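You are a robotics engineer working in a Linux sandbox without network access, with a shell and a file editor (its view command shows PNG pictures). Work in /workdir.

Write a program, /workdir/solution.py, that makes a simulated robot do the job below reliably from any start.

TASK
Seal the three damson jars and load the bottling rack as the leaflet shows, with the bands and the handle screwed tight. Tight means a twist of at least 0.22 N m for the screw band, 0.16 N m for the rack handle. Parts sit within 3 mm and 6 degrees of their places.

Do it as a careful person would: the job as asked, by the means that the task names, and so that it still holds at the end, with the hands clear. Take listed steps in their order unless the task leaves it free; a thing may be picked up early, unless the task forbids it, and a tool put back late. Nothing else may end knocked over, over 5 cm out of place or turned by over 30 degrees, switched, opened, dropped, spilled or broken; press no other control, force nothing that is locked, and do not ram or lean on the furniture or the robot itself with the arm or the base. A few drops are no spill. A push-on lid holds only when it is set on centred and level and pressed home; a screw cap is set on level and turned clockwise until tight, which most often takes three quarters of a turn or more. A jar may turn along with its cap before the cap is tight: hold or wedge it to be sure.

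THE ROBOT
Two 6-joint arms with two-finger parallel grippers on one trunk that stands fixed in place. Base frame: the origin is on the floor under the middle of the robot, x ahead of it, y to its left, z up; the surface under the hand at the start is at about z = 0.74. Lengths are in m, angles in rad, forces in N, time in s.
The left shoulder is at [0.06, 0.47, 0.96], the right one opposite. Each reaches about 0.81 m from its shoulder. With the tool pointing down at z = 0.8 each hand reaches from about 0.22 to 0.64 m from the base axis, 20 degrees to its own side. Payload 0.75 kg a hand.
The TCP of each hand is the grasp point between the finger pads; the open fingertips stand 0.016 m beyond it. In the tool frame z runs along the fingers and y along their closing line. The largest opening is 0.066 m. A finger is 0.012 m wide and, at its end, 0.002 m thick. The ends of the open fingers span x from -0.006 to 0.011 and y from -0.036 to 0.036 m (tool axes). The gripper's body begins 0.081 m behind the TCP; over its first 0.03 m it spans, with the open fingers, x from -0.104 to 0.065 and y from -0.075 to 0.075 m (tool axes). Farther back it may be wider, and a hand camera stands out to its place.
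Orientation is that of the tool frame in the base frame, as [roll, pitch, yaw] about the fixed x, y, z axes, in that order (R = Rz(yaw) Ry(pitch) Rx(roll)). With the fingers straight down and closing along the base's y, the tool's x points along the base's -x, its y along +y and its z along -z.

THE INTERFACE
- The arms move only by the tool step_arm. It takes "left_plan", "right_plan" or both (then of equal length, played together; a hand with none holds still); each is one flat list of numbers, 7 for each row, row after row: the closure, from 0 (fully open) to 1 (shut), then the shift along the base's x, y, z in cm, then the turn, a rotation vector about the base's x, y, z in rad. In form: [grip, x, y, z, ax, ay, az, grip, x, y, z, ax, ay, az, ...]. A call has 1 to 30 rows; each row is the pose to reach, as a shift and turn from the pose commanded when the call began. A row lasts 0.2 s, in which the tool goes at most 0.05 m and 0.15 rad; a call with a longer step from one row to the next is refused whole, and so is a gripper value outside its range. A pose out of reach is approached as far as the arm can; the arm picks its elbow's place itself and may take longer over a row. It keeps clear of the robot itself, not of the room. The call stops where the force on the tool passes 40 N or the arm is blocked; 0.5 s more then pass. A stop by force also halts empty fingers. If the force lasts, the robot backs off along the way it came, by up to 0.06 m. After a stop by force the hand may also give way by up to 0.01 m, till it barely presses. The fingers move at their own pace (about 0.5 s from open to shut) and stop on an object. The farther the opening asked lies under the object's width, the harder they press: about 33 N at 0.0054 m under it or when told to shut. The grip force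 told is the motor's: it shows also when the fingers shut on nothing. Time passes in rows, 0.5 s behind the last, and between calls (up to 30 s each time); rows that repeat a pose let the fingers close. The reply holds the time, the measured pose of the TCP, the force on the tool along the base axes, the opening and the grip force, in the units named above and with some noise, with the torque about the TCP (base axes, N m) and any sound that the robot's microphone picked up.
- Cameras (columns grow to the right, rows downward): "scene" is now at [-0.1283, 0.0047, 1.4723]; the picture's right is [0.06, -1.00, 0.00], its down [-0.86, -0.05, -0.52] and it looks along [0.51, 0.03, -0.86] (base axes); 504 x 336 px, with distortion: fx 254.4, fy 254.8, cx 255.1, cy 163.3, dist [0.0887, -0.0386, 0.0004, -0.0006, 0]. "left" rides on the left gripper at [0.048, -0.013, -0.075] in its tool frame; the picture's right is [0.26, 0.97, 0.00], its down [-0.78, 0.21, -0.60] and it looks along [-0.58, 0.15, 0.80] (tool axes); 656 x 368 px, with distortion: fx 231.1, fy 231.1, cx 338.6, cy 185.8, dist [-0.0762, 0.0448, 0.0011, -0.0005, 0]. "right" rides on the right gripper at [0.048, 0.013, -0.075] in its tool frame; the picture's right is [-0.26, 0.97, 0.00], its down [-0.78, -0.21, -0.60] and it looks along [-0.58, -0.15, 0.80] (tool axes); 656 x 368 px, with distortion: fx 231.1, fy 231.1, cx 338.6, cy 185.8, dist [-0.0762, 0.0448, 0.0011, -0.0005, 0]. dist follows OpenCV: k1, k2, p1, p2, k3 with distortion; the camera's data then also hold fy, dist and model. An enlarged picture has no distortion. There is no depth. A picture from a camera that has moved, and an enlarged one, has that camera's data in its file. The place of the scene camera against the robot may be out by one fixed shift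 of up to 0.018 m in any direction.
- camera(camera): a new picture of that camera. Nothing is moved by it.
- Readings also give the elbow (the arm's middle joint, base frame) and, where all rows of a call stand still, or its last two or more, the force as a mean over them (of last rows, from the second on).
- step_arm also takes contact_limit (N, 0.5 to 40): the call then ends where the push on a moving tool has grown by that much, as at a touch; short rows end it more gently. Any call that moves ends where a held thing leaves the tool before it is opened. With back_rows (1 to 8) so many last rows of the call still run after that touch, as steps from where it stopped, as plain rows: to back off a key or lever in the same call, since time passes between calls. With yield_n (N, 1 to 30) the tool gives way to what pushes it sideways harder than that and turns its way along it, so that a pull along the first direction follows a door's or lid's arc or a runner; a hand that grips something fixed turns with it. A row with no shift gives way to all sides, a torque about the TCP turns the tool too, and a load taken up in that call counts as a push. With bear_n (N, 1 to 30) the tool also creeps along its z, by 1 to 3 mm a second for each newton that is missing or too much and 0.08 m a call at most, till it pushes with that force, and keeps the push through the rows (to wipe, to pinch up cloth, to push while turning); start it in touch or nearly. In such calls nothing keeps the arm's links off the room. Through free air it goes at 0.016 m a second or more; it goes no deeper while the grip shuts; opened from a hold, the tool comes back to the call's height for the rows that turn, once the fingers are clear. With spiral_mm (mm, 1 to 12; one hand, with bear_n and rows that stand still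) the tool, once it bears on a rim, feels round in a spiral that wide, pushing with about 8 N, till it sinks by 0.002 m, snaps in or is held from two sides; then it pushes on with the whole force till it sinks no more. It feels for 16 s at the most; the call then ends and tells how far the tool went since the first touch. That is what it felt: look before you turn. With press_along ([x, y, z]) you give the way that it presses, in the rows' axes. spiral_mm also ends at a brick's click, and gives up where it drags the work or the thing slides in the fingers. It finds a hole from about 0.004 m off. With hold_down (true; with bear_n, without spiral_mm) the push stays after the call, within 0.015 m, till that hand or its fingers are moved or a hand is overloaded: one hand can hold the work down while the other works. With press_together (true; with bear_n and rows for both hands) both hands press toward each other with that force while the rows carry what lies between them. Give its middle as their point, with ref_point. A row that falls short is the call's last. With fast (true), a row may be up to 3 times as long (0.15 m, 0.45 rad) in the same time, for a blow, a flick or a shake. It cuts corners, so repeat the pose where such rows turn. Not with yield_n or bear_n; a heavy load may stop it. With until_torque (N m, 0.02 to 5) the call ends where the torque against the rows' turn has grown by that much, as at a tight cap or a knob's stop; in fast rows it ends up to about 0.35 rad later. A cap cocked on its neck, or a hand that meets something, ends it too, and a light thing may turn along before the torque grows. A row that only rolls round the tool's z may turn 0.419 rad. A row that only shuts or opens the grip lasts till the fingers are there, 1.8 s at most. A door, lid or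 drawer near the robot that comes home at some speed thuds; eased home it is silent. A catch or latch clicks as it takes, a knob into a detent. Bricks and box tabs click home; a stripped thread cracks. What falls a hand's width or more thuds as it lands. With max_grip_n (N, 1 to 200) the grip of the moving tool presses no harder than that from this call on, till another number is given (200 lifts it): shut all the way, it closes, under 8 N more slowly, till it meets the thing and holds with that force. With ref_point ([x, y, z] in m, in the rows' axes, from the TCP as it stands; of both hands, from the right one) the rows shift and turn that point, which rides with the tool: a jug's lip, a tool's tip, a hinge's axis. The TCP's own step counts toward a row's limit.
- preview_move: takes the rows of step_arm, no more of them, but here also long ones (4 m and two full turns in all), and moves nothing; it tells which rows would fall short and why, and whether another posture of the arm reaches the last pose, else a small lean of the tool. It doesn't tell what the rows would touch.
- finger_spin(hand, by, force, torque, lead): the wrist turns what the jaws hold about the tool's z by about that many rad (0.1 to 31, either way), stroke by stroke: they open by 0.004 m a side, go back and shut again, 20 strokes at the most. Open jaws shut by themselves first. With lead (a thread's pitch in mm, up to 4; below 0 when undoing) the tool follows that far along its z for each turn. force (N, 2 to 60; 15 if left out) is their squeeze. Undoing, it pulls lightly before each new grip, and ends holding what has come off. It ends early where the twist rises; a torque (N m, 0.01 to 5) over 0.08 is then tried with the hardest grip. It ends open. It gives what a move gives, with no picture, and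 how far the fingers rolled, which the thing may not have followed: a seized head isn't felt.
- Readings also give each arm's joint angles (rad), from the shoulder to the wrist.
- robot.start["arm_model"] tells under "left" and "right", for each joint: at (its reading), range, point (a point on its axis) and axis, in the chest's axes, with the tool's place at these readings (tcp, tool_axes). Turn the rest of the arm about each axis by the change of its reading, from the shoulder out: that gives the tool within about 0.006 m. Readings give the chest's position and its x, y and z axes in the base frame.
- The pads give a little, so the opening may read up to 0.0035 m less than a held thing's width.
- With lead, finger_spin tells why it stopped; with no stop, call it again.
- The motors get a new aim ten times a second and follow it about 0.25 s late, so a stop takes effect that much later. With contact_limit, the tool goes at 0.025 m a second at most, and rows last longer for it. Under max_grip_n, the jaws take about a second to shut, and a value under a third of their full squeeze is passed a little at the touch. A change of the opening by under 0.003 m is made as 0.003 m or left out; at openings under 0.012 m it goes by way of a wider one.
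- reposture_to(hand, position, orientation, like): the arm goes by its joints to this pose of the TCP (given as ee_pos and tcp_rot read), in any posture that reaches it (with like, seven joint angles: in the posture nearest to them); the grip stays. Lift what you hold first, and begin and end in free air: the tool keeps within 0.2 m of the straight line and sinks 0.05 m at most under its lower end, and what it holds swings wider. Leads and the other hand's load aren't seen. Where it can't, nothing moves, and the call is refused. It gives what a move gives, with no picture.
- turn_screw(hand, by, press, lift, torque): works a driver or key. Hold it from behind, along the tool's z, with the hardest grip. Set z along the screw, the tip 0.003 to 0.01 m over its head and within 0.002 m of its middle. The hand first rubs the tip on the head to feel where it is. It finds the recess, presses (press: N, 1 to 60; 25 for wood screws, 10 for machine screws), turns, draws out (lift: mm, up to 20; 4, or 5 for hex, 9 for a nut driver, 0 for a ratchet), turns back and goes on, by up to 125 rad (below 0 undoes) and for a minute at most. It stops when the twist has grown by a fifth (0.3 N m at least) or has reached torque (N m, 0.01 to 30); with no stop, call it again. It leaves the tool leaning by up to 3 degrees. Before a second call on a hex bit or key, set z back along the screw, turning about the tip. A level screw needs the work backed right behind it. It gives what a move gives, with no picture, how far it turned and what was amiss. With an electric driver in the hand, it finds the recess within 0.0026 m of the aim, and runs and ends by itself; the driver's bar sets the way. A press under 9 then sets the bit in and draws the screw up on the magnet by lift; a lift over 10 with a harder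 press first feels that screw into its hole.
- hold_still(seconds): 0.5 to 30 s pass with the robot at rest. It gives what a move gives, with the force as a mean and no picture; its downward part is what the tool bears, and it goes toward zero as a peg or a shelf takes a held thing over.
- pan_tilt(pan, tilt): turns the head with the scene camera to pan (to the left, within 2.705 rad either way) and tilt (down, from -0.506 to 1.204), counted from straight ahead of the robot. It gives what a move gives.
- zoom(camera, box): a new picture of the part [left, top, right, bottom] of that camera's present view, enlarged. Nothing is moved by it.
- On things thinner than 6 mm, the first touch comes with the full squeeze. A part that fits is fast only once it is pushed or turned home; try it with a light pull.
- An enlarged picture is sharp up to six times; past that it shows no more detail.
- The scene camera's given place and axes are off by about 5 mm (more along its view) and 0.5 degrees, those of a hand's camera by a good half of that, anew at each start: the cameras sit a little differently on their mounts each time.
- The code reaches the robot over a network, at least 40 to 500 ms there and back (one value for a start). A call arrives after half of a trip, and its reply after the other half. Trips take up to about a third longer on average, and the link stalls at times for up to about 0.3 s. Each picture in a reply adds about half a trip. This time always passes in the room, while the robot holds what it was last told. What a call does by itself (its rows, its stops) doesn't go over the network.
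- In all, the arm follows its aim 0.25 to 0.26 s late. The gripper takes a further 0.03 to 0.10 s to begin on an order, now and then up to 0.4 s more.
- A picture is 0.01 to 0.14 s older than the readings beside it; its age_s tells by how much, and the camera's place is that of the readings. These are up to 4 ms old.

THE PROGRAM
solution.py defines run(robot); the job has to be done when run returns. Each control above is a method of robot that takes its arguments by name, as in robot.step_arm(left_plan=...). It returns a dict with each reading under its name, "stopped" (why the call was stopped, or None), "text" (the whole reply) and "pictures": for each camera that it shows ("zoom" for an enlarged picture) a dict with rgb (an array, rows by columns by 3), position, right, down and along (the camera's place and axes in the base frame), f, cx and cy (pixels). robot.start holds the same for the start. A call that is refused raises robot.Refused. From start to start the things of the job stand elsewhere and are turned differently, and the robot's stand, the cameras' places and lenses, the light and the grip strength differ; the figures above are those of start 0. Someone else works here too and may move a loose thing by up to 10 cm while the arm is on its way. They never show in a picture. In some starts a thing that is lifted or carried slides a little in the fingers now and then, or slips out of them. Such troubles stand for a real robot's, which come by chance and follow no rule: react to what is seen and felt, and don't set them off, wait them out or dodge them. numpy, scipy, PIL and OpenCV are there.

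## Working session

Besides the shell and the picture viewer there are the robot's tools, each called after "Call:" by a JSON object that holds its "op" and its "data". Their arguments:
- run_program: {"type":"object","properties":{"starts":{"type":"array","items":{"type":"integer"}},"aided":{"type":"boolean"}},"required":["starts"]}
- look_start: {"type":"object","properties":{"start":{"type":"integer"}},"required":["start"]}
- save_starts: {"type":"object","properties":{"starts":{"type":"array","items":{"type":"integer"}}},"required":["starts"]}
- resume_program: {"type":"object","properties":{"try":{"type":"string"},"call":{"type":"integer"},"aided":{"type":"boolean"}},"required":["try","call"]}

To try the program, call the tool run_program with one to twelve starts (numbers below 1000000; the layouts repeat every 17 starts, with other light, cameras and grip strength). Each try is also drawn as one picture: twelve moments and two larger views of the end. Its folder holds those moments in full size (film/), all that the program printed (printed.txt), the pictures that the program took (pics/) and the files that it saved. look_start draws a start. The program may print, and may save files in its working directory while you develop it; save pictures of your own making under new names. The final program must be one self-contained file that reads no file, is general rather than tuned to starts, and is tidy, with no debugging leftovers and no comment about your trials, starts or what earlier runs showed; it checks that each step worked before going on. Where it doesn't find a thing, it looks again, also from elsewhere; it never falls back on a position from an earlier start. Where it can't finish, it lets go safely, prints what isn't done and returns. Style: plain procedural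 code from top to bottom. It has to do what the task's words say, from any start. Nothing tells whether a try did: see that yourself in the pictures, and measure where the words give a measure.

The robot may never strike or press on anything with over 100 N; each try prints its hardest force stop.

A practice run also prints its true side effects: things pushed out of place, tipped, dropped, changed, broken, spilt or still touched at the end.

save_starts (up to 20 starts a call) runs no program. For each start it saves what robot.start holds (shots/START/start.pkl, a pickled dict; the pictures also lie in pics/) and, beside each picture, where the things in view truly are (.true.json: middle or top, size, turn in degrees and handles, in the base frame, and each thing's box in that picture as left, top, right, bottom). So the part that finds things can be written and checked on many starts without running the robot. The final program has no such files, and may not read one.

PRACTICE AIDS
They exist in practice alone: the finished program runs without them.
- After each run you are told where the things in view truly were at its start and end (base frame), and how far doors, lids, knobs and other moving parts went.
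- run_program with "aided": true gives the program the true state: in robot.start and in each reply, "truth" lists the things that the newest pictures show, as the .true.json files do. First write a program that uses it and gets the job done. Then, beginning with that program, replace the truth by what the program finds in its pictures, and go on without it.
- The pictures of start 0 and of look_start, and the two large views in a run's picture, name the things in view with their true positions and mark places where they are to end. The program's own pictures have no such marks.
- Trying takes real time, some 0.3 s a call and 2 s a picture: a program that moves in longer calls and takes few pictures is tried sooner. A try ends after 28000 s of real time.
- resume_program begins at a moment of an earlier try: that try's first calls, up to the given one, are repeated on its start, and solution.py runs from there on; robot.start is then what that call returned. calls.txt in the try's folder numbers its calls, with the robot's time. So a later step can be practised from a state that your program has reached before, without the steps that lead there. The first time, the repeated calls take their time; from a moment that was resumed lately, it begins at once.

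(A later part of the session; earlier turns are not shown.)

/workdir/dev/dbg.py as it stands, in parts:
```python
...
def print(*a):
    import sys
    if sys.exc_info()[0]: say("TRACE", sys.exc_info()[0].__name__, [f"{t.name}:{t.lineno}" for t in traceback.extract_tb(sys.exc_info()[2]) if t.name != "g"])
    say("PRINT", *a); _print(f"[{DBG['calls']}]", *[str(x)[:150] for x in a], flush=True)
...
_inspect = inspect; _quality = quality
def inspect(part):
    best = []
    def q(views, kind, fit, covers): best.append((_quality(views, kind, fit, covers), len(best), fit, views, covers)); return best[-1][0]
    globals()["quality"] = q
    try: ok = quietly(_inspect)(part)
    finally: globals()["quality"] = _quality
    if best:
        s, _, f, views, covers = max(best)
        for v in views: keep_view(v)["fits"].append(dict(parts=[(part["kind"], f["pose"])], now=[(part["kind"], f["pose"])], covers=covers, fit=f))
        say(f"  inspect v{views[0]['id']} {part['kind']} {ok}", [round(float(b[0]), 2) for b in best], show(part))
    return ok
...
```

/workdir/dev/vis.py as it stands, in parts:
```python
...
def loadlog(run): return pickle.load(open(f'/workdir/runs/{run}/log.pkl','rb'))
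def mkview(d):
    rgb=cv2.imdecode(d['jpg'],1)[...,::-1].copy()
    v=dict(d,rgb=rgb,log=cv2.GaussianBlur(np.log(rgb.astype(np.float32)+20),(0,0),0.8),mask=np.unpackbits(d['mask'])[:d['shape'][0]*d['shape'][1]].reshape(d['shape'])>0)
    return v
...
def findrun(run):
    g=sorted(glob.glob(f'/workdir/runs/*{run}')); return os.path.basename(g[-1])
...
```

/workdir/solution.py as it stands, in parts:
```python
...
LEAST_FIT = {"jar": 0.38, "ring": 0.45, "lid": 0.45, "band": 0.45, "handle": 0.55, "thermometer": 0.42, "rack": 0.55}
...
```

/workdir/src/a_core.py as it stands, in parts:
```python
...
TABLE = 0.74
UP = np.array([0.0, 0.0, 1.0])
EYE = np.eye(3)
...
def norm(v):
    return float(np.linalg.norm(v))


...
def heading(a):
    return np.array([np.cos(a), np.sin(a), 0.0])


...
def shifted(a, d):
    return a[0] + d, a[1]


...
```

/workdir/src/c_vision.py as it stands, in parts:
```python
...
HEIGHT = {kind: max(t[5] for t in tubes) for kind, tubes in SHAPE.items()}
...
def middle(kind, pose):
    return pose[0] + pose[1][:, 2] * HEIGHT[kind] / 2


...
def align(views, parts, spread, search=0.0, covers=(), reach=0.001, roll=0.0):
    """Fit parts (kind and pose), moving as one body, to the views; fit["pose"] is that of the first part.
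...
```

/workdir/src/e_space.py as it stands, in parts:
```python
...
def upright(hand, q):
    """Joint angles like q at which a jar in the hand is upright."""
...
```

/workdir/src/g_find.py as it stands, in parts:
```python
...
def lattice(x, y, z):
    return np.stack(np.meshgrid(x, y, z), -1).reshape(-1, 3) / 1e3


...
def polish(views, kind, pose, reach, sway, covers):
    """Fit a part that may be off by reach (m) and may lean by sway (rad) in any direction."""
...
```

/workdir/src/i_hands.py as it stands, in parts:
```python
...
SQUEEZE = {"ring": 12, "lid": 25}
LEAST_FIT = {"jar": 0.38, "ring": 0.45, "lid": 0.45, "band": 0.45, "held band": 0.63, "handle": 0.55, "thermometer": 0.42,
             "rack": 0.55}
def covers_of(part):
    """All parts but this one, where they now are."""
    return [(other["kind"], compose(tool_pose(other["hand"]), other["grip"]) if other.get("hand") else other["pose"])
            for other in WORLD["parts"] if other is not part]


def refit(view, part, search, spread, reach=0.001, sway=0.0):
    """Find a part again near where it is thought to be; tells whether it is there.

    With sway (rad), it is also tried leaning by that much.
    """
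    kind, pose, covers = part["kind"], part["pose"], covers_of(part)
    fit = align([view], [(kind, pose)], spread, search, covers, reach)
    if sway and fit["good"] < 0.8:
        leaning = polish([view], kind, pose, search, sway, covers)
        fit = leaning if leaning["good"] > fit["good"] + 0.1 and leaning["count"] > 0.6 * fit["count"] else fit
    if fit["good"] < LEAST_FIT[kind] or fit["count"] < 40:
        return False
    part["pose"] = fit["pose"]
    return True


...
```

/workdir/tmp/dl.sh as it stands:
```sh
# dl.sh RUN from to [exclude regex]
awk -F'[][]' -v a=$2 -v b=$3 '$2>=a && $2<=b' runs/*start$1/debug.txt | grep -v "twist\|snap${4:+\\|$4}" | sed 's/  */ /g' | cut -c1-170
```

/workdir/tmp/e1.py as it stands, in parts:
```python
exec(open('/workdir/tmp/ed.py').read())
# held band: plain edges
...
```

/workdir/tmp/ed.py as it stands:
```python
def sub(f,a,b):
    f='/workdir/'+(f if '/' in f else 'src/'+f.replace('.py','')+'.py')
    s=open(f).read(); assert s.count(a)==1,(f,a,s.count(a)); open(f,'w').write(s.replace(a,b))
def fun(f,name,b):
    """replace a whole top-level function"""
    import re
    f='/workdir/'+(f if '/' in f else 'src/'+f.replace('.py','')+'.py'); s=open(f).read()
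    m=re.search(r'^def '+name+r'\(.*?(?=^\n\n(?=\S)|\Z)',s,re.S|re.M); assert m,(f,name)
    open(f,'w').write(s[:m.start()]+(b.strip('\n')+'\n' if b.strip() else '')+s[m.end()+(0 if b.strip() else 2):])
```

View /workdir/tmp/a.png

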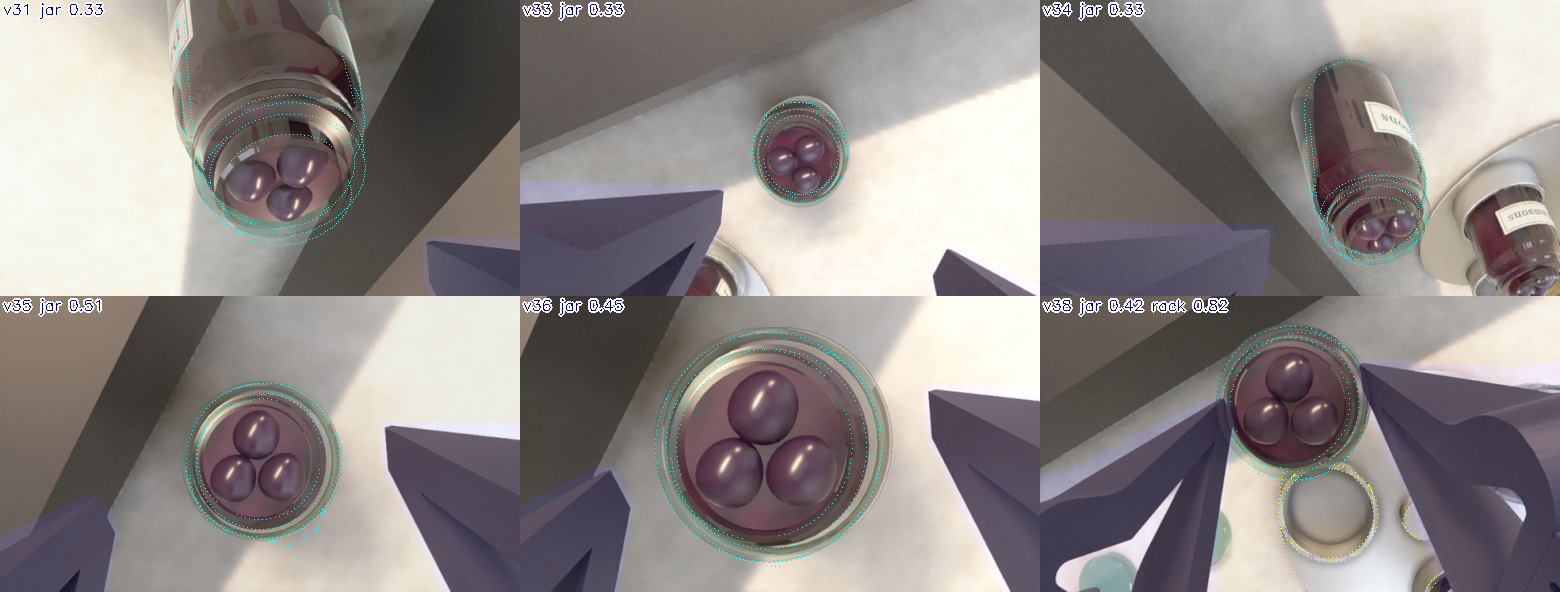

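```bash
cd /workdir && cat > tmp/j1.py <<'E'
exec(open('/workdir/dev/vis.py').read())
import time
rows=[]; runs=sorted(glob.glob('/workdir/runs/03[568]_*/log.pkl'))[int(sys.argv[1])::2]
for run in runs:
    L=loadlog(run.split('/')[-2]); dd=L['world'].get('d',np.zeros(3))
    for d in L['views']:
        F=[f for f in d['fits'] if f['parts'][0][0]=='jar' and f.get('search') in (0.02,0.004) and 'hand' in d and len(f['parts'])==1]
        if not F: continue
        f0=F[0]; v=mkview(d); p=f0['parts'][0][1]
        if p[0][2]>0.76: continue
        pose=(np.r_[middle('jar',p)[:2],TABLE],EYE); sp=[0.01,0.01,0.002,0.005,0.005,0.005]
        f=align([v],[('jar',pose)],sp,f0['search'],f0['covers'],f0['reach']); t=time.time()
        G=[align([v],[('jar',shifted(f['pose'],r*heading(a)))],[0.003,0.003,0.001,0.003,0.003,0.003],0,f0['covers'],0.001) for r,n in ((0.003,6),(0.006,10)) for a in np.arange(n)*2*np.pi/n]
        g=max(G,key=lambda g:g['good']); T=[t_ for t_ in d['truth'] or [] if t_['name']=='damson jar' and norm(np.array(t_['centre'])-g['centre'])<0.03]
        e=lambda f:((f['centre']-dd-T[0]['centre'])*1e3).round(1) if T else None
        far=[x['good'] for x in G if norm(x['centre']-g['centre'])>0.002]
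        rows.append((f0['fit']['good'],f['good'],g['good'],max(far,default=0)))
        if norm(g['centre']-f['centre'])>0.0015 or g['good']<0.42: print(run.split('/')[-2][-3:],d['id'],f0['search'],f"{f0['fit']['good']:.2f} {f['good']:.2f} {g['good']:.2f} second {max(far,default=0):.2f}",e(f),e(g),round(time.time()-t,1))
print(len(rows)); print(np.percentile(rows,[5,25,50,75,95],axis=0))
E
(OMP_NUM_THREADS=1 python3 tmp/j1.py 0 > tmp/o0.txt & OMP_NUM_THREADS=1 python3 tmp/j1.py 1 > tmp/o1.txt; wait); cat tmp/o0.txt tmp/o1.txt
```

```text
102 21 0.02 0.56 0.56 0.31 second 0.29 [0.9 0.1 0.4] [ 3.7 -2.4 -2.3] 0.4
102 22 0.004 0.50 0.51 0.29 second 0.24 [1.  0.3 0.8] [ 3.3 -2.2 -1.3] 0.4
102 26 0.02 0.51 0.52 0.33 second 0.32 [0.3 0.  0.1] [ 2.9  3.3 -2.7] 0.4
102 27 0.004 0.51 0.52 0.30 second 0.30 [0.2 0.2 0.2] [-1.4 -2.1 -0.2] 0.4
102 31 0.02 0.58 0.59 0.32 second 0.29 [0.8 0.1 1. ] [ 3.6 -0.  -1. ] 0.4
102 32 0.004 0.54 0.53 0.28 second 0.27 [1.3 0.1 1.2] [ 0.1 -2.7 -0.4] 0.4
106 21 0.02 0.56 0.56 0.34 second 0.33 [1.7 0.2 1.3] [ 3.9 -2.4  0.7] 0.4
106 22 0.004 0.54 0.53 0.32 second 0.30 [1.5 0.2 1.1] [ 3.5 -2.2  0.7] 0.4
106 26 0.02 0.61 0.60 0.36 second 0.33 [1.7 0.2 1.8] [3.3 2.3 0.7] 0.4
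106 27 0.004 0.58 0.57 0.33 second 0.31 [1.9 0.5 2.2] [3.6 2.9 1.1] 0.4
106 31 0.02 0.49 0.49 0.33 second 0.31 [2.4 0.9 2.7] [0.9 3.  3.5] 0.4
106 32 0.004 0.55 0.47 0.30 second 0.30 [2.5 0.9 2.7] [5.5 1.2 2.4] 0.4
106 44 0.02 0.44 0.52 0.51 second 0.50 [-1.6 -1.9 -6.2] [-6.5 -5.6 -6.5] 0.3
106 45 0.004 0.39 0.39 0.40 second 0.35 [ 2.6  2.3 -2.2] [-2.  -0.9 -2.5] 0.4
106 47 0.02 0.46 0.56 0.45 second 0.41 [ 1.3 -0.3 -2.2] [-0.4  3.9 -3.1] 0.3
106 48 0.004 0.55 0.49 0.44 second 0.40 [-1.1  3.9  1.4] [0.4 1.4 1.8] 0.4
106 60 0.02 0.47 0.42 0.37 second 0.34 [-5.6  4.1 -2.3] [-5.   1.6 -1. ] 0.4
106 61 0.004 0.40 0.43 0.34 second 0.32 [-6.   4.1 -0.1] [-4.9  1.7  0.9] 0.4
106 63 0.02 0.52 0.56 0.49 second 0.38 [ 0.5 -4.  -4. ] [-1.3 -3.  -4.9] 0.3
106 64 0.004 0.57 0.57 0.49 second 0.41 [ 0.5 -1.1  0. ] [ 1.2 -3.1 -0.9] 0.3
111 23 0.02 0.58 0.40 0.35 second 0.32 [-0.7 -9.8 -4.5] [ 1.4 -3.9 -4. ] 0.4
111 24 0.004 0.60 0.59 0.40 second 0.35 [3.7 0.1 3. ] [ 2.7 -2.3  2.2] 0.4
111 26 0.02 0.59 0.59 0.33 second 0.32 [2.  0.3 1.9] [3.5 2.2 2. ] 0.4
111 27 0.004 0.60 0.59 0.37 second 0.36 [1.9 0.7 2.3] [2.9 2.1 0.2] 0.5
111 31 0.02 0.62 0.63 0.32 second 0.29 [ 3.  -0.9  1.6] [ 6.1 -3.5 -1. ] 0.4
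111 32 0.004 0.58 0.58 0.33 second 0.32 [ 2.9 -0.8  2.2] [ 5.8 -3.3 -0.1] 0.4
111 36 0.02 0.56 0.56 0.30 second 0.30 [ 4.2 -0.6  2.5] [5.7 2.  1.3] 0.4
111 37 0.004 0.55 0.54 0.28 second 0.27 [ 4.1 -0.3  2.7] [2.4 2.  3.6] 0.4
111 53 0.02 0.18 0.55 0.43 second 0.43 [ 1.4 -1.3  1.8] [ 2.7 -2.9  2.6] 0.3
111 56 0.02 0.42 0.49 0.44 second 0.43 [ 2.1  0.3 -5.6] [ 4.1 -0.5 -4.2] 0.3
111 57 0.004 0.46 0.41 0.37 second 0.35 [-5.9 -0.7 -4.2] [ 0.8 -0.8 -6. ] 0.4
111 59 0.02 0.53 0.53 0.38 second 0.36 [ 2.  -1.6 -6.1] [ 4.9 -7.  -7.5] 0.3
111 60 0.004 0.50 0.46 0.38 second 0.36 [ 1.2 -1.8 -4.2] [ 3.8 -2.5 -5.4] 0.4
118 21 0.02 0.57 0.57 0.29 second 0.29 [ 0.3  1.6 -0.2] [-1.6  1.3 -1.7] 0.4
118 22 0.004 0.51 0.51 0.29 second 0.28 [0.2 1.4 0.3] [ 2.7 -1.  -2. ] 0.4
118 26 0.02 0.60 0.58 0.31 second 0.30 [-0.2  0.7  0.6] [-4.9  1.2  0.3] 0.3
118 27 0.004 0.55 0.55 0.27 second 0.24 [0.1 0.8 1.1] [ 1.3 -1.6 -0.1] 0.4
118 31 0.02 0.40 0.42 0.33 second 0.32 [ 0.9 -0.4 -2.2] [ 2.8 -0.4 -2.4] 0.3
118 32 0.004 0.48 0.50 0.30 second 0.30 [-1.2  0.1  0.6] [-3.5  0.3 -1.1] 0.4
124 23 0.02 0.60 0.60 0.34 second 0.31 [-0.1 -1.4 -0.5] [-1.6  0.8 -0.1] 0.4
124 24 0.004 0.58 0.58 0.35 second 0.35 [-0.4 -1.2  0.1] [ 1.7 -4.5 -2. ] 0.5
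124 28 0.02 0.60 0.60 0.34 second 0.31 [2.4 0.9 1.2] [ 3.6 -1.1  0.9] 0.4
124 29 0.004 0.56 0.54 0.30 second 0.30 [2.7 0.9 1.4] [ 4.  -1.2  1.1] 0.5
124 33 0.02 0.53 0.51 0.31 second 0.30 [5.1 0.  2. ] [ 0.3 -0.7  2. ] 0.4
124 34 0.004 0.53 0.48 0.31 second 0.28 [4.9 0.2 2.1] [4.1 3.2 0.9] 0.5
129 21 0.02 0.56 0.55 0.34 second 0.32 [1.2 1.2 0.5] [5.6 1.7 1.6] 0.4
129 22 0.004 0.53 0.52 0.35 second 0.32 [0.9 1.4 0.5] [ 4.3  1.8 -1.2] 0.4
129 26 0.02 0.64 0.63 0.37 second 0.35 [-0.9  2.1  1.1] [1.8 1.5 0.6] 0.4
129 27 0.004 0.54 0.55 0.33 second 0.32 [-2.  2.  1.] [-4.3  2.6  1.4] 0.4
129 31 0.02 0.65 0.65 0.39 second 0.34 [-0.8  1.7  0.9] [ 1.1 -0.4 -0.5] 0.4
129 32 0.004 0.60 0.59 0.38 second 0.32 [-1.5  1.9  1.2] [ 0.3 -0.2  0.2] 0.4
133 23 0.02 0.57 0.57 0.31 second 0.29 [-0.   1.9  2.3] [-3.3  1.8  3.6] 0.5
133 24 0.004 0.52 0.51 0.40 second 0.32 [-0.2  2.4  2.6] [3.9 2.8 0.4] 0.4
133 28 0.02 0.57 0.58 0.31 second 0.30 [-1.7  1.3  2. ] [-2.6  5.3 -1.1] 0.4
133 29 0.004 0.54 0.55 0.31 second 0.30 [-1.9  1.1  2.3] [-0.2  4.9  0.5] 0.4
133 33 0.02 0.57 0.55 0.34 second 0.34 [0.2 0.8 1.5] [1.8 0.6 3.6] 0.4
133 34 0.004 0.56 0.55 0.28 second 0.26 [-0.2  0.7  1.8] [-0.6 -2.2  1.1] 0.4
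135 21 0.02 0.50 0.49 0.32 second 0.30 [ 0.8  1.3 -0.6] [ 3.5 -1.2 -4.5] 0.4
135 22 0.004 0.46 0.46 0.29 second 0.29 [ 0.4  1.3 -0.3] [-2.   1.   0.2] 0.4
135 26 0.02 0.45 0.45 0.39 second 0.34 [-0.1  0.5  0. ] [-3.   0.5  1.5] 0.4
135 27 0.004 0.50 0.40 0.32 second 0.32 [ 0.5  0.6 -1.2] [-2.6  0.6 -0.5] 0.4
135 31 0.02 0.62 0.61 0.33 second 0.31 [0.2 0.8 0.1] [ 1.7 -1.4 -0.3] 0.4
135 32 0.004 0.53 0.50 0.27 second 0.26 [-0.   0.8  0.2] [ 1.5 -1.5 -0. ] 0.5
139 25 0.02 0.62 0.59 0.33 second 0.30 [ 1.  -1.1  1.5] [ 2.2 -2.9  2.2] 0.5
139 26 0.004 0.61 0.61 0.38 second 0.37 [ 0.9 -0.9  1.4] [ 5.3 -2.7 -0.5] 0.5
139 30 0.02 0.58 0.58 0.28 second 0.27 [ 3.3 -0.2  1.8] [-0.5  3.1  0.8] 0.4
139 31 0.004 0.53 0.53 0.30 second 0.30 [3.2 0.  2. ] [ 6.3 -2.7 -0.1] 0.5
139 35 0.02 0.58 0.58 0.32 second 0.32 [1.4 0.6 1. ] [ 3.1 -2.5 -0.7] 0.5
139 36 0.004 0.58 0.57 0.29 second 0.29 [1.4 0.7 1.2] [-1.5  1.1  2.4] 0.4
143 21 0.02 0.59 0.59 0.29 second 0.28 [ 1.6 -0.7 -0.8] [ 5.5 -1.1 -2.3] 0.4
143 22 0.004 0.56 0.55 0.34 second 0.32 [ 1.3 -0.4  0. ] [ 5.6 -0.5 -1.5] 0.5
143 26 0.02 0.53 0.53 0.29 second 0.28 [2.4 0.7 0.7] [5.6 0.6 0.8] 0.4
143 27 0.004 0.55 0.55 0.27 second 0.26 [2.1 0.5 1.1] [3.5 2.7 1.1] 0.4
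143 31 0.02 0.53 0.52 0.27 second 0.26 [1.7 0.2 1.4] [ 3.1 -3.   2.3] 0.4
143 32 0.004 0.51 0.51 0.30 second 0.28 [1.8 0.4 1. ] [4.6 0.6 0.4] 0.4
148 21 0.02 0.61 0.61 0.35 second 0.31 [-0.3 -1.3  3. ] [ 0.4  3.3 -0.2] 0.4
148 22 0.004 0.59 0.57 0.35 second 0.34 [-0.2 -1.1  3.1] [0.4 3.6 0.9] 0.4
148 26 0.02 0.57 0.56 0.30 second 0.30 [-0.6  0.5  1.6] [-1.7 -1.3  0. ] 0.4
148 27 0.004 0.56 0.54 0.29 second 0.28 [-0.6  0.5  1.9] [ 2.7  1.5 -0.7] 0.4
148 31 0.02 0.33 0.30 0.42 second 0.26 [-1.9  2.2  2.6] [-0.3 -1.6  1.8] 0.4
148 35 0.02 0.51 0.43 0.35 second 0.34 [ 0.4 -1.4 -3.6] [ 2.8 -1.3 -2.8] 0.3
148 36 0.004 0.45 0.57 0.38 second 0.34 [ 0.2 -1.4  0.9] [ 1.3  0.5 -1.4] 0.4
148 57 0.02 0.49 0.47 0.28 second 0.27 [1.2 0.4 0.2] [-1.3  0.5  0.2] 0.4
148 58 0.004 0.48 0.45 0.29 second 0.25 [1.  0.3 0.3] [ 3.4  2.8 -2.1] 0.4
84
[[0.41 0.41 0.28 0.26]
 [0.51 0.5  0.3  0.29]
 [0.55 0.55 0.33 0.31]
 [0.58 0.58 0.37 0.34]
 [0.62 0.61 0.44 0.4 ]]
103 21 0.02 0.40 0.35 0.35 second 0.33 [ 5.   3.6 -2.9] [ 6.6  2.6 -4. ] 0.5
103 22 0.004 0.42 0.57 0.40 second 0.35 [-0.  -0.3  0.3] [ 4.5  1.5 -1.4] 0.5
103 29 0.02 0.55 0.55 0.36 second 0.34 [-1.6 -0.6  1.4] [-2.1 -1.9 -1.1] 0.4
103 30 0.004 0.39 0.52 0.33 second 0.32 [-1.5 -1.1  2.2] [-2.2 -2.8  1.5] 0.5
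103 34 0.02 0.57 0.54 0.34 second 0.34 [-1.  -0.1  1.9] [2.6 0.3 1.2] 0.4
103 35 0.004 0.58 0.54 0.29 second 0.27 [-1.4 -0.1  2. ] [-2.5 -3.   1.5] 0.4
103 39 0.02 0.54 0.53 0.32 second 0.31 [ 0.5 -0.9  1.6] [-1.1  1.6  0.1] 0.4
103 40 0.004 0.54 0.53 0.32 second 0.31 [ 0.5 -0.9  1.3] [1.9 2.5 0.4] 0.4
103 52 0.02 0.36 0.40 0.43 second 0.39 [ 4.8 -2.1 -4.6] [ 1.6 -1.6 -4. ] 0.3
103 55 0.02 0.36 0.44 0.46 second 0.36 [ 2.3 -4.4 -3.9] [ 1.  -1.8 -2.6] 0.3
103 58 0.02 0.38 0.40 0.49 second 0.36 [ 1.9 -4.2 -3.6] [ 0.8 -1.8 -2.7] 0.3
103 59 0.004 0.41 0.41 0.41 second 0.38 [ 0.9 -1.7 -6.6] [ 2.6 -6.4 -6. ] 0.3
103 61 0.02 0.51 0.54 0.42 second 0.37 [ 0.3 -0.4 -0.9] [ 2.7 -0.3 -1.7] 0.3
103 62 0.004 0.54 0.51 0.42 second 0.41 [ 0.2 -0.8  0.5] [ 2.6 -0.5  0.9] 0.4
117 21 0.02 0.57 0.56 0.29 second 0.28 [-2.6  2.2  1.2] [-4.5  2.1  1. ] 0.4
117 22 0.004 0.55 0.54 0.31 second 0.27 [-2.7  2.   1. ] [ 0.   4.  -1.3] 0.4
117 26 0.02 0.56 0.54 0.33 second 0.32 [-0.5  0.1  1.4] [ 0.7 -2.2  1.4] 0.4
117 27 0.004 0.54 0.52 0.29 second 0.27 [-0.8  0.3  1.5] [ 0.5 -2.   1.3] 0.4
117 31 0.02 0.45 0.39 0.38 second 0.36 [-2.1 -0.8  2. ] [-5.1 -0.5  3.1] 0.4
117 32 0.004 0.50 0.49 0.33 second 0.32 [-2.4 -0.6  2.2] [ 1.2 -0.5  1.7] 0.4
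117 44 0.02 0.48 0.39 0.39 second 0.36 [ 1.1  2.7 -3.8] [ 3.5  1.9 -3.3] 0.3
117 45 0.004 0.47 0.40 0.47 second 0.34 [ 1.   0.7 -4. ] [ 2.4  2.5 -4.5] 0.4
121 21 0.02 0.56 0.55 0.33 second 0.31 [-1.7 -2.2  0. ] [ 1.  -2.5 -0.9] 0.4
121 22 0.004 0.56 0.55 0.33 second 0.33 [-2.  -2.1  0.4] [-3.1 -4.8 -0.8] 0.4
121 26 0.02 0.15 0.16 0.16 second 0.16 [-24.2  17.3   0.5] [-19.3  20.2   0.4] 0.4
125 21 0.02 0.00 0.00 0.01 second 0.01 None None 0.4
125 25 0.02 0.50 0.50 0.30 second 0.29 [1.  0.5 1.2] [ 4.4 -3.9 -1. ] 0.5
125 26 0.004 0.56 0.56 0.33 second 0.31 [1.  0.8 1.2] [ 4.6 -3.5 -1.3] 0.5
125 30 0.02 0.53 0.52 0.29 second 0.28 [-0.3  0.7  0.9] [-2.5  0.6  1.3] 0.4
125 31 0.004 0.48 0.47 0.28 second 0.25 [-0.3  0.6  0.7] [ 2.3 -1.9 -1.3] 0.4
125 35 0.02 0.57 0.56 0.33 second 0.31 [0.  0.6 0.7] [ 1.3 -1.8 -0.5] 0.4
125 36 0.004 0.53 0.53 0.31 second 0.29 [-0.2  0.7  1. ] [ 1.2 -1.8  0.1] 0.4
132 23 0.02 0.61 0.60 0.35 second 0.33 [ 3.1 -0.2  2.1] [ 2.3 -2.3  0.8] 0.5
132 24 0.004 0.57 0.56 0.33 second 0.31 [ 3.2 -0.2  2.3] [ 3.9 -5.  -0.1] 0.5
132 28 0.02 0.63 0.63 0.32 second 0.29 [ 0.8 -0.4  1.7] [-0.4  1.4  1.7] 0.4
132 29 0.004 0.61 0.56 0.28 second 0.27 [ 0.9 -0.2  1.7] [-0.6  2.   2.4] 0.4
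132 33 0.02 0.11 0.12 0.15 second 0.15 None None 0.4
132 37 0.02 0.60 0.63 0.36 second 0.33 [ 2.1 -0.6  1.8] [ 1.1 -3.2  0.3] 0.5
132 38 0.004 0.58 0.58 0.37 second 0.35 [ 1.9 -1.1  1.9] [ 2.6 -6.1 -0.4] 0.5
134 21 0.02 0.57 0.55 0.30 second 0.29 [-5.2  5.1  0.2] [-1.6  4.9 -1.4] 0.4
134 22 0.004 0.56 0.54 0.30 second 0.29 [-5.3  5.3  0.2] [-2.7  7.5 -2.2] 0.4
134 26 0.02 0.46 0.46 0.34 second 0.32 [-6.9 -0.4  1.7] [-8.4 -2.6  1.8] 0.4
134 27 0.004 0.52 0.51 0.32 second 0.31 [-6.1 -0.9  1.6] [-9.4 -0.8  1.7] 0.5
134 31 0.02 0.56 0.56 0.33 second 0.32 [-2.5  1.5  0.6] [-7.5  1.8  1.2] 0.4
134 32 0.004 0.50 0.49 0.31 second 0.29 [-2.3  1.5  1.3] [-0.8 -0.8  0.9] 0.4
138 21 0.02 0.11 0.11 0.13 second 0.11 None None 0.4
138 25 0.02 0.58 0.58 0.32 second 0.31 [ 1.8 -1.   1.6] [ 4.3 -7.   0.1] 0.4
138 26 0.004 0.62 0.61 0.33 second 0.29 [ 2.1 -1.   1.8] [ 1.9 -4.2 -0.6] 0.5
138 30 0.02 0.56 0.54 0.36 second 0.30 [3.1 0.4 2.3] [4.7 2.6 1.3] 0.4
138 31 0.004 0.51 0.50 0.29 second 0.28 [2.7 0.2 2.9] [4.1 2.4 2.2] 0.4
140 27 0.02 0.42 0.44 0.30 second 0.28 [0.7 0.6 0.6] [3.9 0.9 1.7] 0.4
140 28 0.004 0.50 0.49 0.28 second 0.27 [0.3 0.9 1.1] [ 2.5 -1.6 -0.7] 0.4
140 38 0.02 0.35 0.54 0.33 second 0.31 [ 0.8 -0.2  1.7] [ 5.2 -3.8  0.3] 0.4
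140 42 0.02 0.54 0.56 0.35 second 0.32 [0.7 0.2 2. ] [-0.6  2.4  3.1] 0.4
140 43 0.004 0.43 0.42 0.32 second 0.30 [0.5 0.2 2.1] [ 2.4 -3.   1. ] 0.5
140 47 0.02 0.52 0.58 0.48 second 0.41 [1.5 0.6 1.8] [-1.3  1.2  2.7] 0.4
140 48 0.004 0.56 0.60 0.40 second 0.40 [1.2 1.  1.6] [ 3.2  3.2 -0.2] 0.4
144 21 0.02 0.54 0.53 0.32 second 0.30 [-1.3 -0.5  1.3] [ 0.3 -3.2 -0.6] 0.4
144 22 0.004 0.54 0.55 0.33 second 0.32 [-1.6 -0.7  1.4] [0.6 1.8 1. ] 0.4
144 24 0.02 0.54 0.33 0.34 second 0.34 [ 5.6  0.8 -2.2] [ 1.4  0.9 -0.8] 0.4
144 25 0.004 0.57 0.57 0.39 second 0.33 [-1.   0.9  2.3] [-3.1  0.7  3.1] 0.5
144 27 0.02 0.50 0.38 0.27 second 0.25 [11.4  1.6 -6.8] [ 6.6 -1.3 -6.7] 0.4
144 28 0.004 0.50 0.51 0.38 second 0.29 [-0.5 -0.2  2. ] [1.6 0.  1.3] 0.5
144 32 0.02 0.60 0.58 0.35 second 0.33 [-0.3 -0.3  1.9] [ 1.2 -0.1  4.1] 0.4
144 33 0.004 0.50 0.48 0.29 second 0.28 [-0.6 -0.3  2.1] [ 2.7 -0.2  0.7] 0.4
144 37 0.02 0.60 0.59 0.34 second 0.32 [-0.3  0.   2.1] [ 3.7  3.1 -1.2] 0.4
144 38 0.004 0.63 0.63 0.35 second 0.32 [-0.6 -0.   1.8] [ 3.1  3.  -0.5] 0.5
150 23 0.02 0.41 0.41 0.27 second 0.26 [-1.7  2.8  0.1] [-4.5  2.6  0.8] 0.4
150 24 0.004 0.41 0.42 0.31 second 0.30 [-1.7  2.6  0.5] [ 1.5  4.7 -1.4] 0.4
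150 28 0.02 0.59 0.59 0.32 second 0.32 [-3.1  1.1  0.1] [-1.4  5.3 -2.6] 0.5
150 29 0.004 0.52 0.53 0.35 second 0.34 [-3.3  0.7  0.4] [-1.5  4.5 -1.4] 0.5
150 33 0.02 0.53 0.51 0.30 second 0.27 [-1.2  1.2 -0.1] [-3.6  1.3  0.6] 0.4
150 34 0.004 0.51 0.49 0.27 second 0.23 [-1.3  1.4  0.2] [ 5.   0.9 -0.1] 0.4
73
[[0.27 0.26 0.23 0.2 ]
 [0.47 0.46 0.3  0.28]
 [0.53 0.53 0.33 0.31]
 [0.56 0.56 0.35 0.33]
 [0.61 0.61 0.45 0.38]]
```

```bash
cd /workdir && cat > tmp/j2.py <<'E'
exec(open('/workdir/dev/vis.py').read())
C={148:[31,35],103:[21],144:[24,27],111:[23],117:[31],135:[27],140:[27,43],150:[23],118:[31]}
for s,ids in C.items():
    L=loadlog(findrun(f'start{s}')); dd=L['world'].get('d',np.zeros(3))
    for i in ids:
        d=L['views'][i]; f0=[f for f in d['fits'] if f['parts'][0][0]=='jar'][0]; v=mkview(d); p=f0['parts'][0][1]
        pose=(np.r_[middle('jar',p)[:2],TABLE],EYE); sp=[0.01,0.01,0.002,0.005,0.005,0.005]
        f=align([v],[('jar',pose)],sp,f0['search'],f0['covers'],f0['reach'])
        g=align([v],[('jar',(np.r_[f['pose'][0][:2],TABLE],EYE))],sp,0.007,f0['covers'],0.001)
        h=f
        for _ in range(2): h=max([h]+[align([v],[('jar',shifted(h['pose'],o))],[0.002]*3+[0.003]*3,0,f0['covers']) for o in lattice([-2.5,0,2.5],[-2.5,0,2.5],[-2.5,0,2.5])],key=lambda g:g['good'])
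        k=max([align([v],[('jar',shifted(pose,z*UP))],sp,f0['search'],f0['covers'],f0['reach']) for z in (0,0.002,-0.002,0.004)],key=lambda g:g['good'])
        T=[t_ for t_ in d['truth'] or [] if t_['name']=='damson jar' and norm(np.array(t_['centre'])-g['centre'])<0.03]
        e=lambda f:f"{f['good']:.2f} {((f['centre']-dd-T[0]['centre'])*1e3).round(1)}"
        print(s,i,e(f),'|',e(g),'|',e(h),'|',e(k))
E
python3 tmp/j2.py
```

```text
148 31 0.30 [-1.9  2.2  2.6] | 0.35 [-2.7  7.2 -4.8] | 0.44 [-0.3 -1.1  1.5] | 0.35 [-2.8  7.3 -4.9]
148 35 0.43 [ 0.4 -1.4 -3.6] | 0.42 [ 0.5 -1.4 -3.8] | 0.43 [ 0.4 -1.4 -3.6] | 0.47 [-1.1 -2.1  0.3]
103 21 0.35 [ 5.   3.6 -2.9] | 0.56 [-0.4 -0.6  0.4] | 0.57 [-0.6 -0.8  0.6] | 0.56 [-0.4 -0.6  0.5]
144 24 0.33 [ 5.6  0.8 -2.2] | 0.51 [-1.1  0.6  2.3] | 0.53 [-1.4  0.6  2.5] | 0.53 [-1.1  0.6  2.4]
144 27 0.38 [11.4  1.6 -6.8] | 0.37 [11.5  1.7 -6.8] | 0.38 [11.4  1.6 -6.8] | 0.50 [-0.9 -0.1  2. ]
111 23 0.40 [-0.7 -9.8 -4.5] | 0.55 [3.5 0.1 3. ] | 0.40 [-0.7 -9.8 -4.5] | 0.59 [3.5 0.1 3.1]
117 31 0.39 [-2.1 -0.8  2. ] | 0.39 [-1.8 -0.6  1.6] | 0.43 [-2.5 -0.8  2.7] | 0.41 [-2.2 -0.8  2.1]
135 27 0.40 [ 0.5  0.6 -1.2] | 0.50 [-0.8  0.3  0.5] | 0.50 [-0.9  0.3  0.5] | 0.43 [ 0.2  0.7 -0.9]
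140 27 0.44 [0.7 0.6 0.6] | 0.44 [0.7 0.6 0.7] | 0.47 [0.5 0.7 1.2] | 0.47 [0.6 0.8 0.9]
140 43 0.42 [0.5 0.2 2.1] | 0.41 [0.5 0.2 2.1] | 0.43 [0.5 0.2 2.5] | 0.45 [0.5 0.2 2.3]
150 23 0.41 [-1.7  2.8  0.1] | 0.39 [-1.8  2.8  0.1] | 0.41 [-1.7  2.8  0.1] | 0.41 [-1.6  2.9 -0. ]
118 31 0.42 [ 0.9 -0.4 -2.2] | 0.43 [ 0.9 -0.4 -2.2] | 0.42 [ 0.9 -0.4 -2.2] | 0.42 [ 0.8 -0.4 -2. ]
```

```bash
cd /workdir && python3 - <<'E'
exec(open('/workdir/tmp/ed.py').read())
fun('i_hands','refit','''
def best_of(fits):
    return max(fits, key=lambda fit: fit["good"])


def refit(view, part, search, spread, reach=0.001, sway=0.0):
    """Find a part again near where it is thought to be; tells whether it is there.

    With sway (rad), it is also tried leaning by that much. A jar shows many rims, and its fit may settle on the wrong ones.
    """
    kind, pose, covers = part["kind"], part["pose"], covers_of(part)
    fit = align([view], [(kind, pose)], spread, search, covers, reach)
    if kind == "jar" and search > 0.003 and fit["good"] < 0.5:
        fit = best_of([fit] + [align([view], [(kind, shifted(pose, d))], spread, search, covers) for d in lattice(0, 0, [-2, 2, 4])])
        fit = best_of(align([view], [(kind, shifted(fit["pose"], d))], [0.002] * 6, 0.0, covers) for d in lattice(*3 * [[-2.5, 0, 2.5]]))
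    if sway and fit["good"] < 0.8:
        leaning = polish([view], kind, pose, search, sway, covers)
        fit = leaning if leaning["good"] > fit["good"] + 0.1 and leaning["count"] > 0.6 * fit["count"] else fit
    if fit["good"] < LEAST_FIT[kind] or fit["count"] < 40:
        return False
    part["pose"] = plumbed(kind, fit["pose"])
    return True
''')
sub('i_hands','LEAST_FIT = {"jar": 0.38,','LEAST_FIT = {"jar": 0.33,')
sub('g_find','''def inspect(part):''','''def plumbed(kind, pose):
    """A jar that seems to lean a little stands upright."""
    return (middle(kind, pose) - HEIGHT[kind] / 2 * UP, EYE) if kind == "jar" and pose[1][2, 2] > 0.96 else pose


def inspect(part):''')
sub('g_find','''    part["pose"] = fit["pose"]
    return score >''','''    part["pose"] = plumbed(kind, fit["pose"])
    return score >''')
E
sh tmp/dl.sh 137 560 600 | cut -c1-150 | tail -22;  sh tmp/dl.sh 137 900 1010 | grep -v "fit v\|over\|settled" | cut -c1-170 | head -40
```

```text
[560] gripped thermometer [371, -373, 751] tilt 78 err [-1.0, -0.2, -1.0] t78 width 0.0402 force 33.1 off [ 0.6 -0.5 0.1] moved [-0.6 0.2 -0. ]
[565] fit v100 thermometer good 0.90 n 285 motion [ -0.3 0.4 0.2 -23.9 -23.9 -4.7] at [ 363.9 -271.9 802.2]
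[571] fit v101 thermometer good 0.75 n 341 motion [ 1.2 -0. 0.1 6. 11.2 -21. ] at [ 362.4 -273.5 750.6]
[571] PLAN lid [324, -361, 745] tilt 1 err [0.3, -0.2, -0.0] t0 right lean 35 w 0.052 -> 2
[574] fit v102 lid good 0.92 n 220 motion [ 0.1 1.2 -0.3 10.4 -8.9 -0.1] at [ 324.5 -359.9 744.7]
[576] fit v103 lid good 0.93 n 320 motion [ 0. -0.3 0.5 4.8 1.5 -0. ] at [ 324.5 -360.2 745.1]
[580] gripped lid [325, -360, 745] tilt 1 err [1.4, 0.7, 0.1] t0 width 0.0508 force 22.6 off [-1. -0.1 0.5] moved [-0.1 0.3 0.1]
[583] fit v104 lid good 0.92 n 160 motion [-0.7 -0.9 0.3 -2.4 -1.4 0.2] at [489. -2.8 876.3]
[583] fit v104 rack good 0.90 n 99 motion [ 0.5 -0.5 -0.2 1.1 -1.1 6. ] at [442.6 -17. 756.8]
[583] fit v104 ring good 0.57 n 217 motion [ 1.2 -1.4 0.4 -4.1 6.8 0. ] at [509.8 -22.4 829.5]
[589] settled 0.6 [0.1 0.1 0.9]
[589] over [ 0.8 0.7 11.4]
[590] over [-0. -0.5 4.8]
[591] over [-0.4 -0.5 2.5]
[592] over [0.7 1.6 1. ]
[593] fit v105 lid good 0.95 n 249 motion [-0.2 -0.3 0.2 2.4 -2.3 0.1] at [510. -20.8 837. ]
[597] fit v106 rack good 0.86 n 164 motion [-0.5 -0.8 0.7 2.2 -0.9 -0.4] at [442.1 -17.8 757.7]
[597] fit v106 lid good 0.96 n 149 motion [ 4.2 4.2 -1.8 1.4 0.7 -0. ] at [512.3 -17.6 834.4]
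[597] SITS False lid [ 4.2 4.2 -1.8] tilt 0.1 lid:[512, -25, 836] y31 t0 jar:[512, -26, 790] y-114 t0
[597] TRACE RuntimeError ['load:2344', 'make_move:2317', 'put_in:2154']
[597] PRINT Trying again: the lid does not sit right.
[598] SURVEY True
[907] RAN 330 False
[907] STROKE left 0 330
[915] gripped band [412, 43, 835] tilt 1 err [-1.8, -0.6, 0.5] t0 width 0.0583 force 33.0 off [0.4 1. 0.7] moved [-0.4 -0.1 0.2]
[928] RAN 300 False
[928] STROKE left 0 330
[928] WRENCH right 24 toward 1.01
[940] gripped band [412, 43, 832] tilt 0 err [-1.6, -0.5, 0.2] t0 width 0.0582 force 33.4 off [-0.3 -0.7 -0.2] moved [ 1.3 -0.2 0.2]
[955] TIGHT right
[956] SITS True band [ 0.5 -0.5 -4.9] tilt 0.3 band:[415, 38, 831] y86 t0 jar:[415, 38, 790] y34 t0
[956] TRACE RuntimeError ['load:2344', 'make_move:2313', 'next_move:1705']
[956] PRINT Trying again: no band is found.
[957] SURVEY True
[975] cand v161 band 0.60@[601, 247, 752] 0.07@[553, 219, 752] 0.06@[642, 270, 752] 0.03@[545, 257, 752]
[979] inspect v162 band False [0.36, 0.37] band [601, 248, 754] tilt 3 err [-3.0, 1.7, 3.3] t0
[979] surveyed, missing {'band': 1}
[979] SHOWS False band 1 v 161
[981] cand v164 band 
[983] cand v165 band 
[986] cand v166 band 
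[988] cand v167 band 
[991] cand v168 band 
[993] cand v169 band 
[996] cand v170 band 
[998] cand v171 band 
[1001] cand v172 band 
[1003] cand v173 band 0.55@[603, 248, 752] 0.01@[609, 200, 752]
[1008] inspect v174 band True [0.47, 0.5] band [602, 248, 753] tilt 2 err [-2.5, 1.9, 2.0] t0
[1008] searched, missing {}
[1008] PLAN band [602, 248, 753] tilt 2 err [-2.5, 1.9, 2.0] t0 left lean 24 w 0.06 -> 1
```

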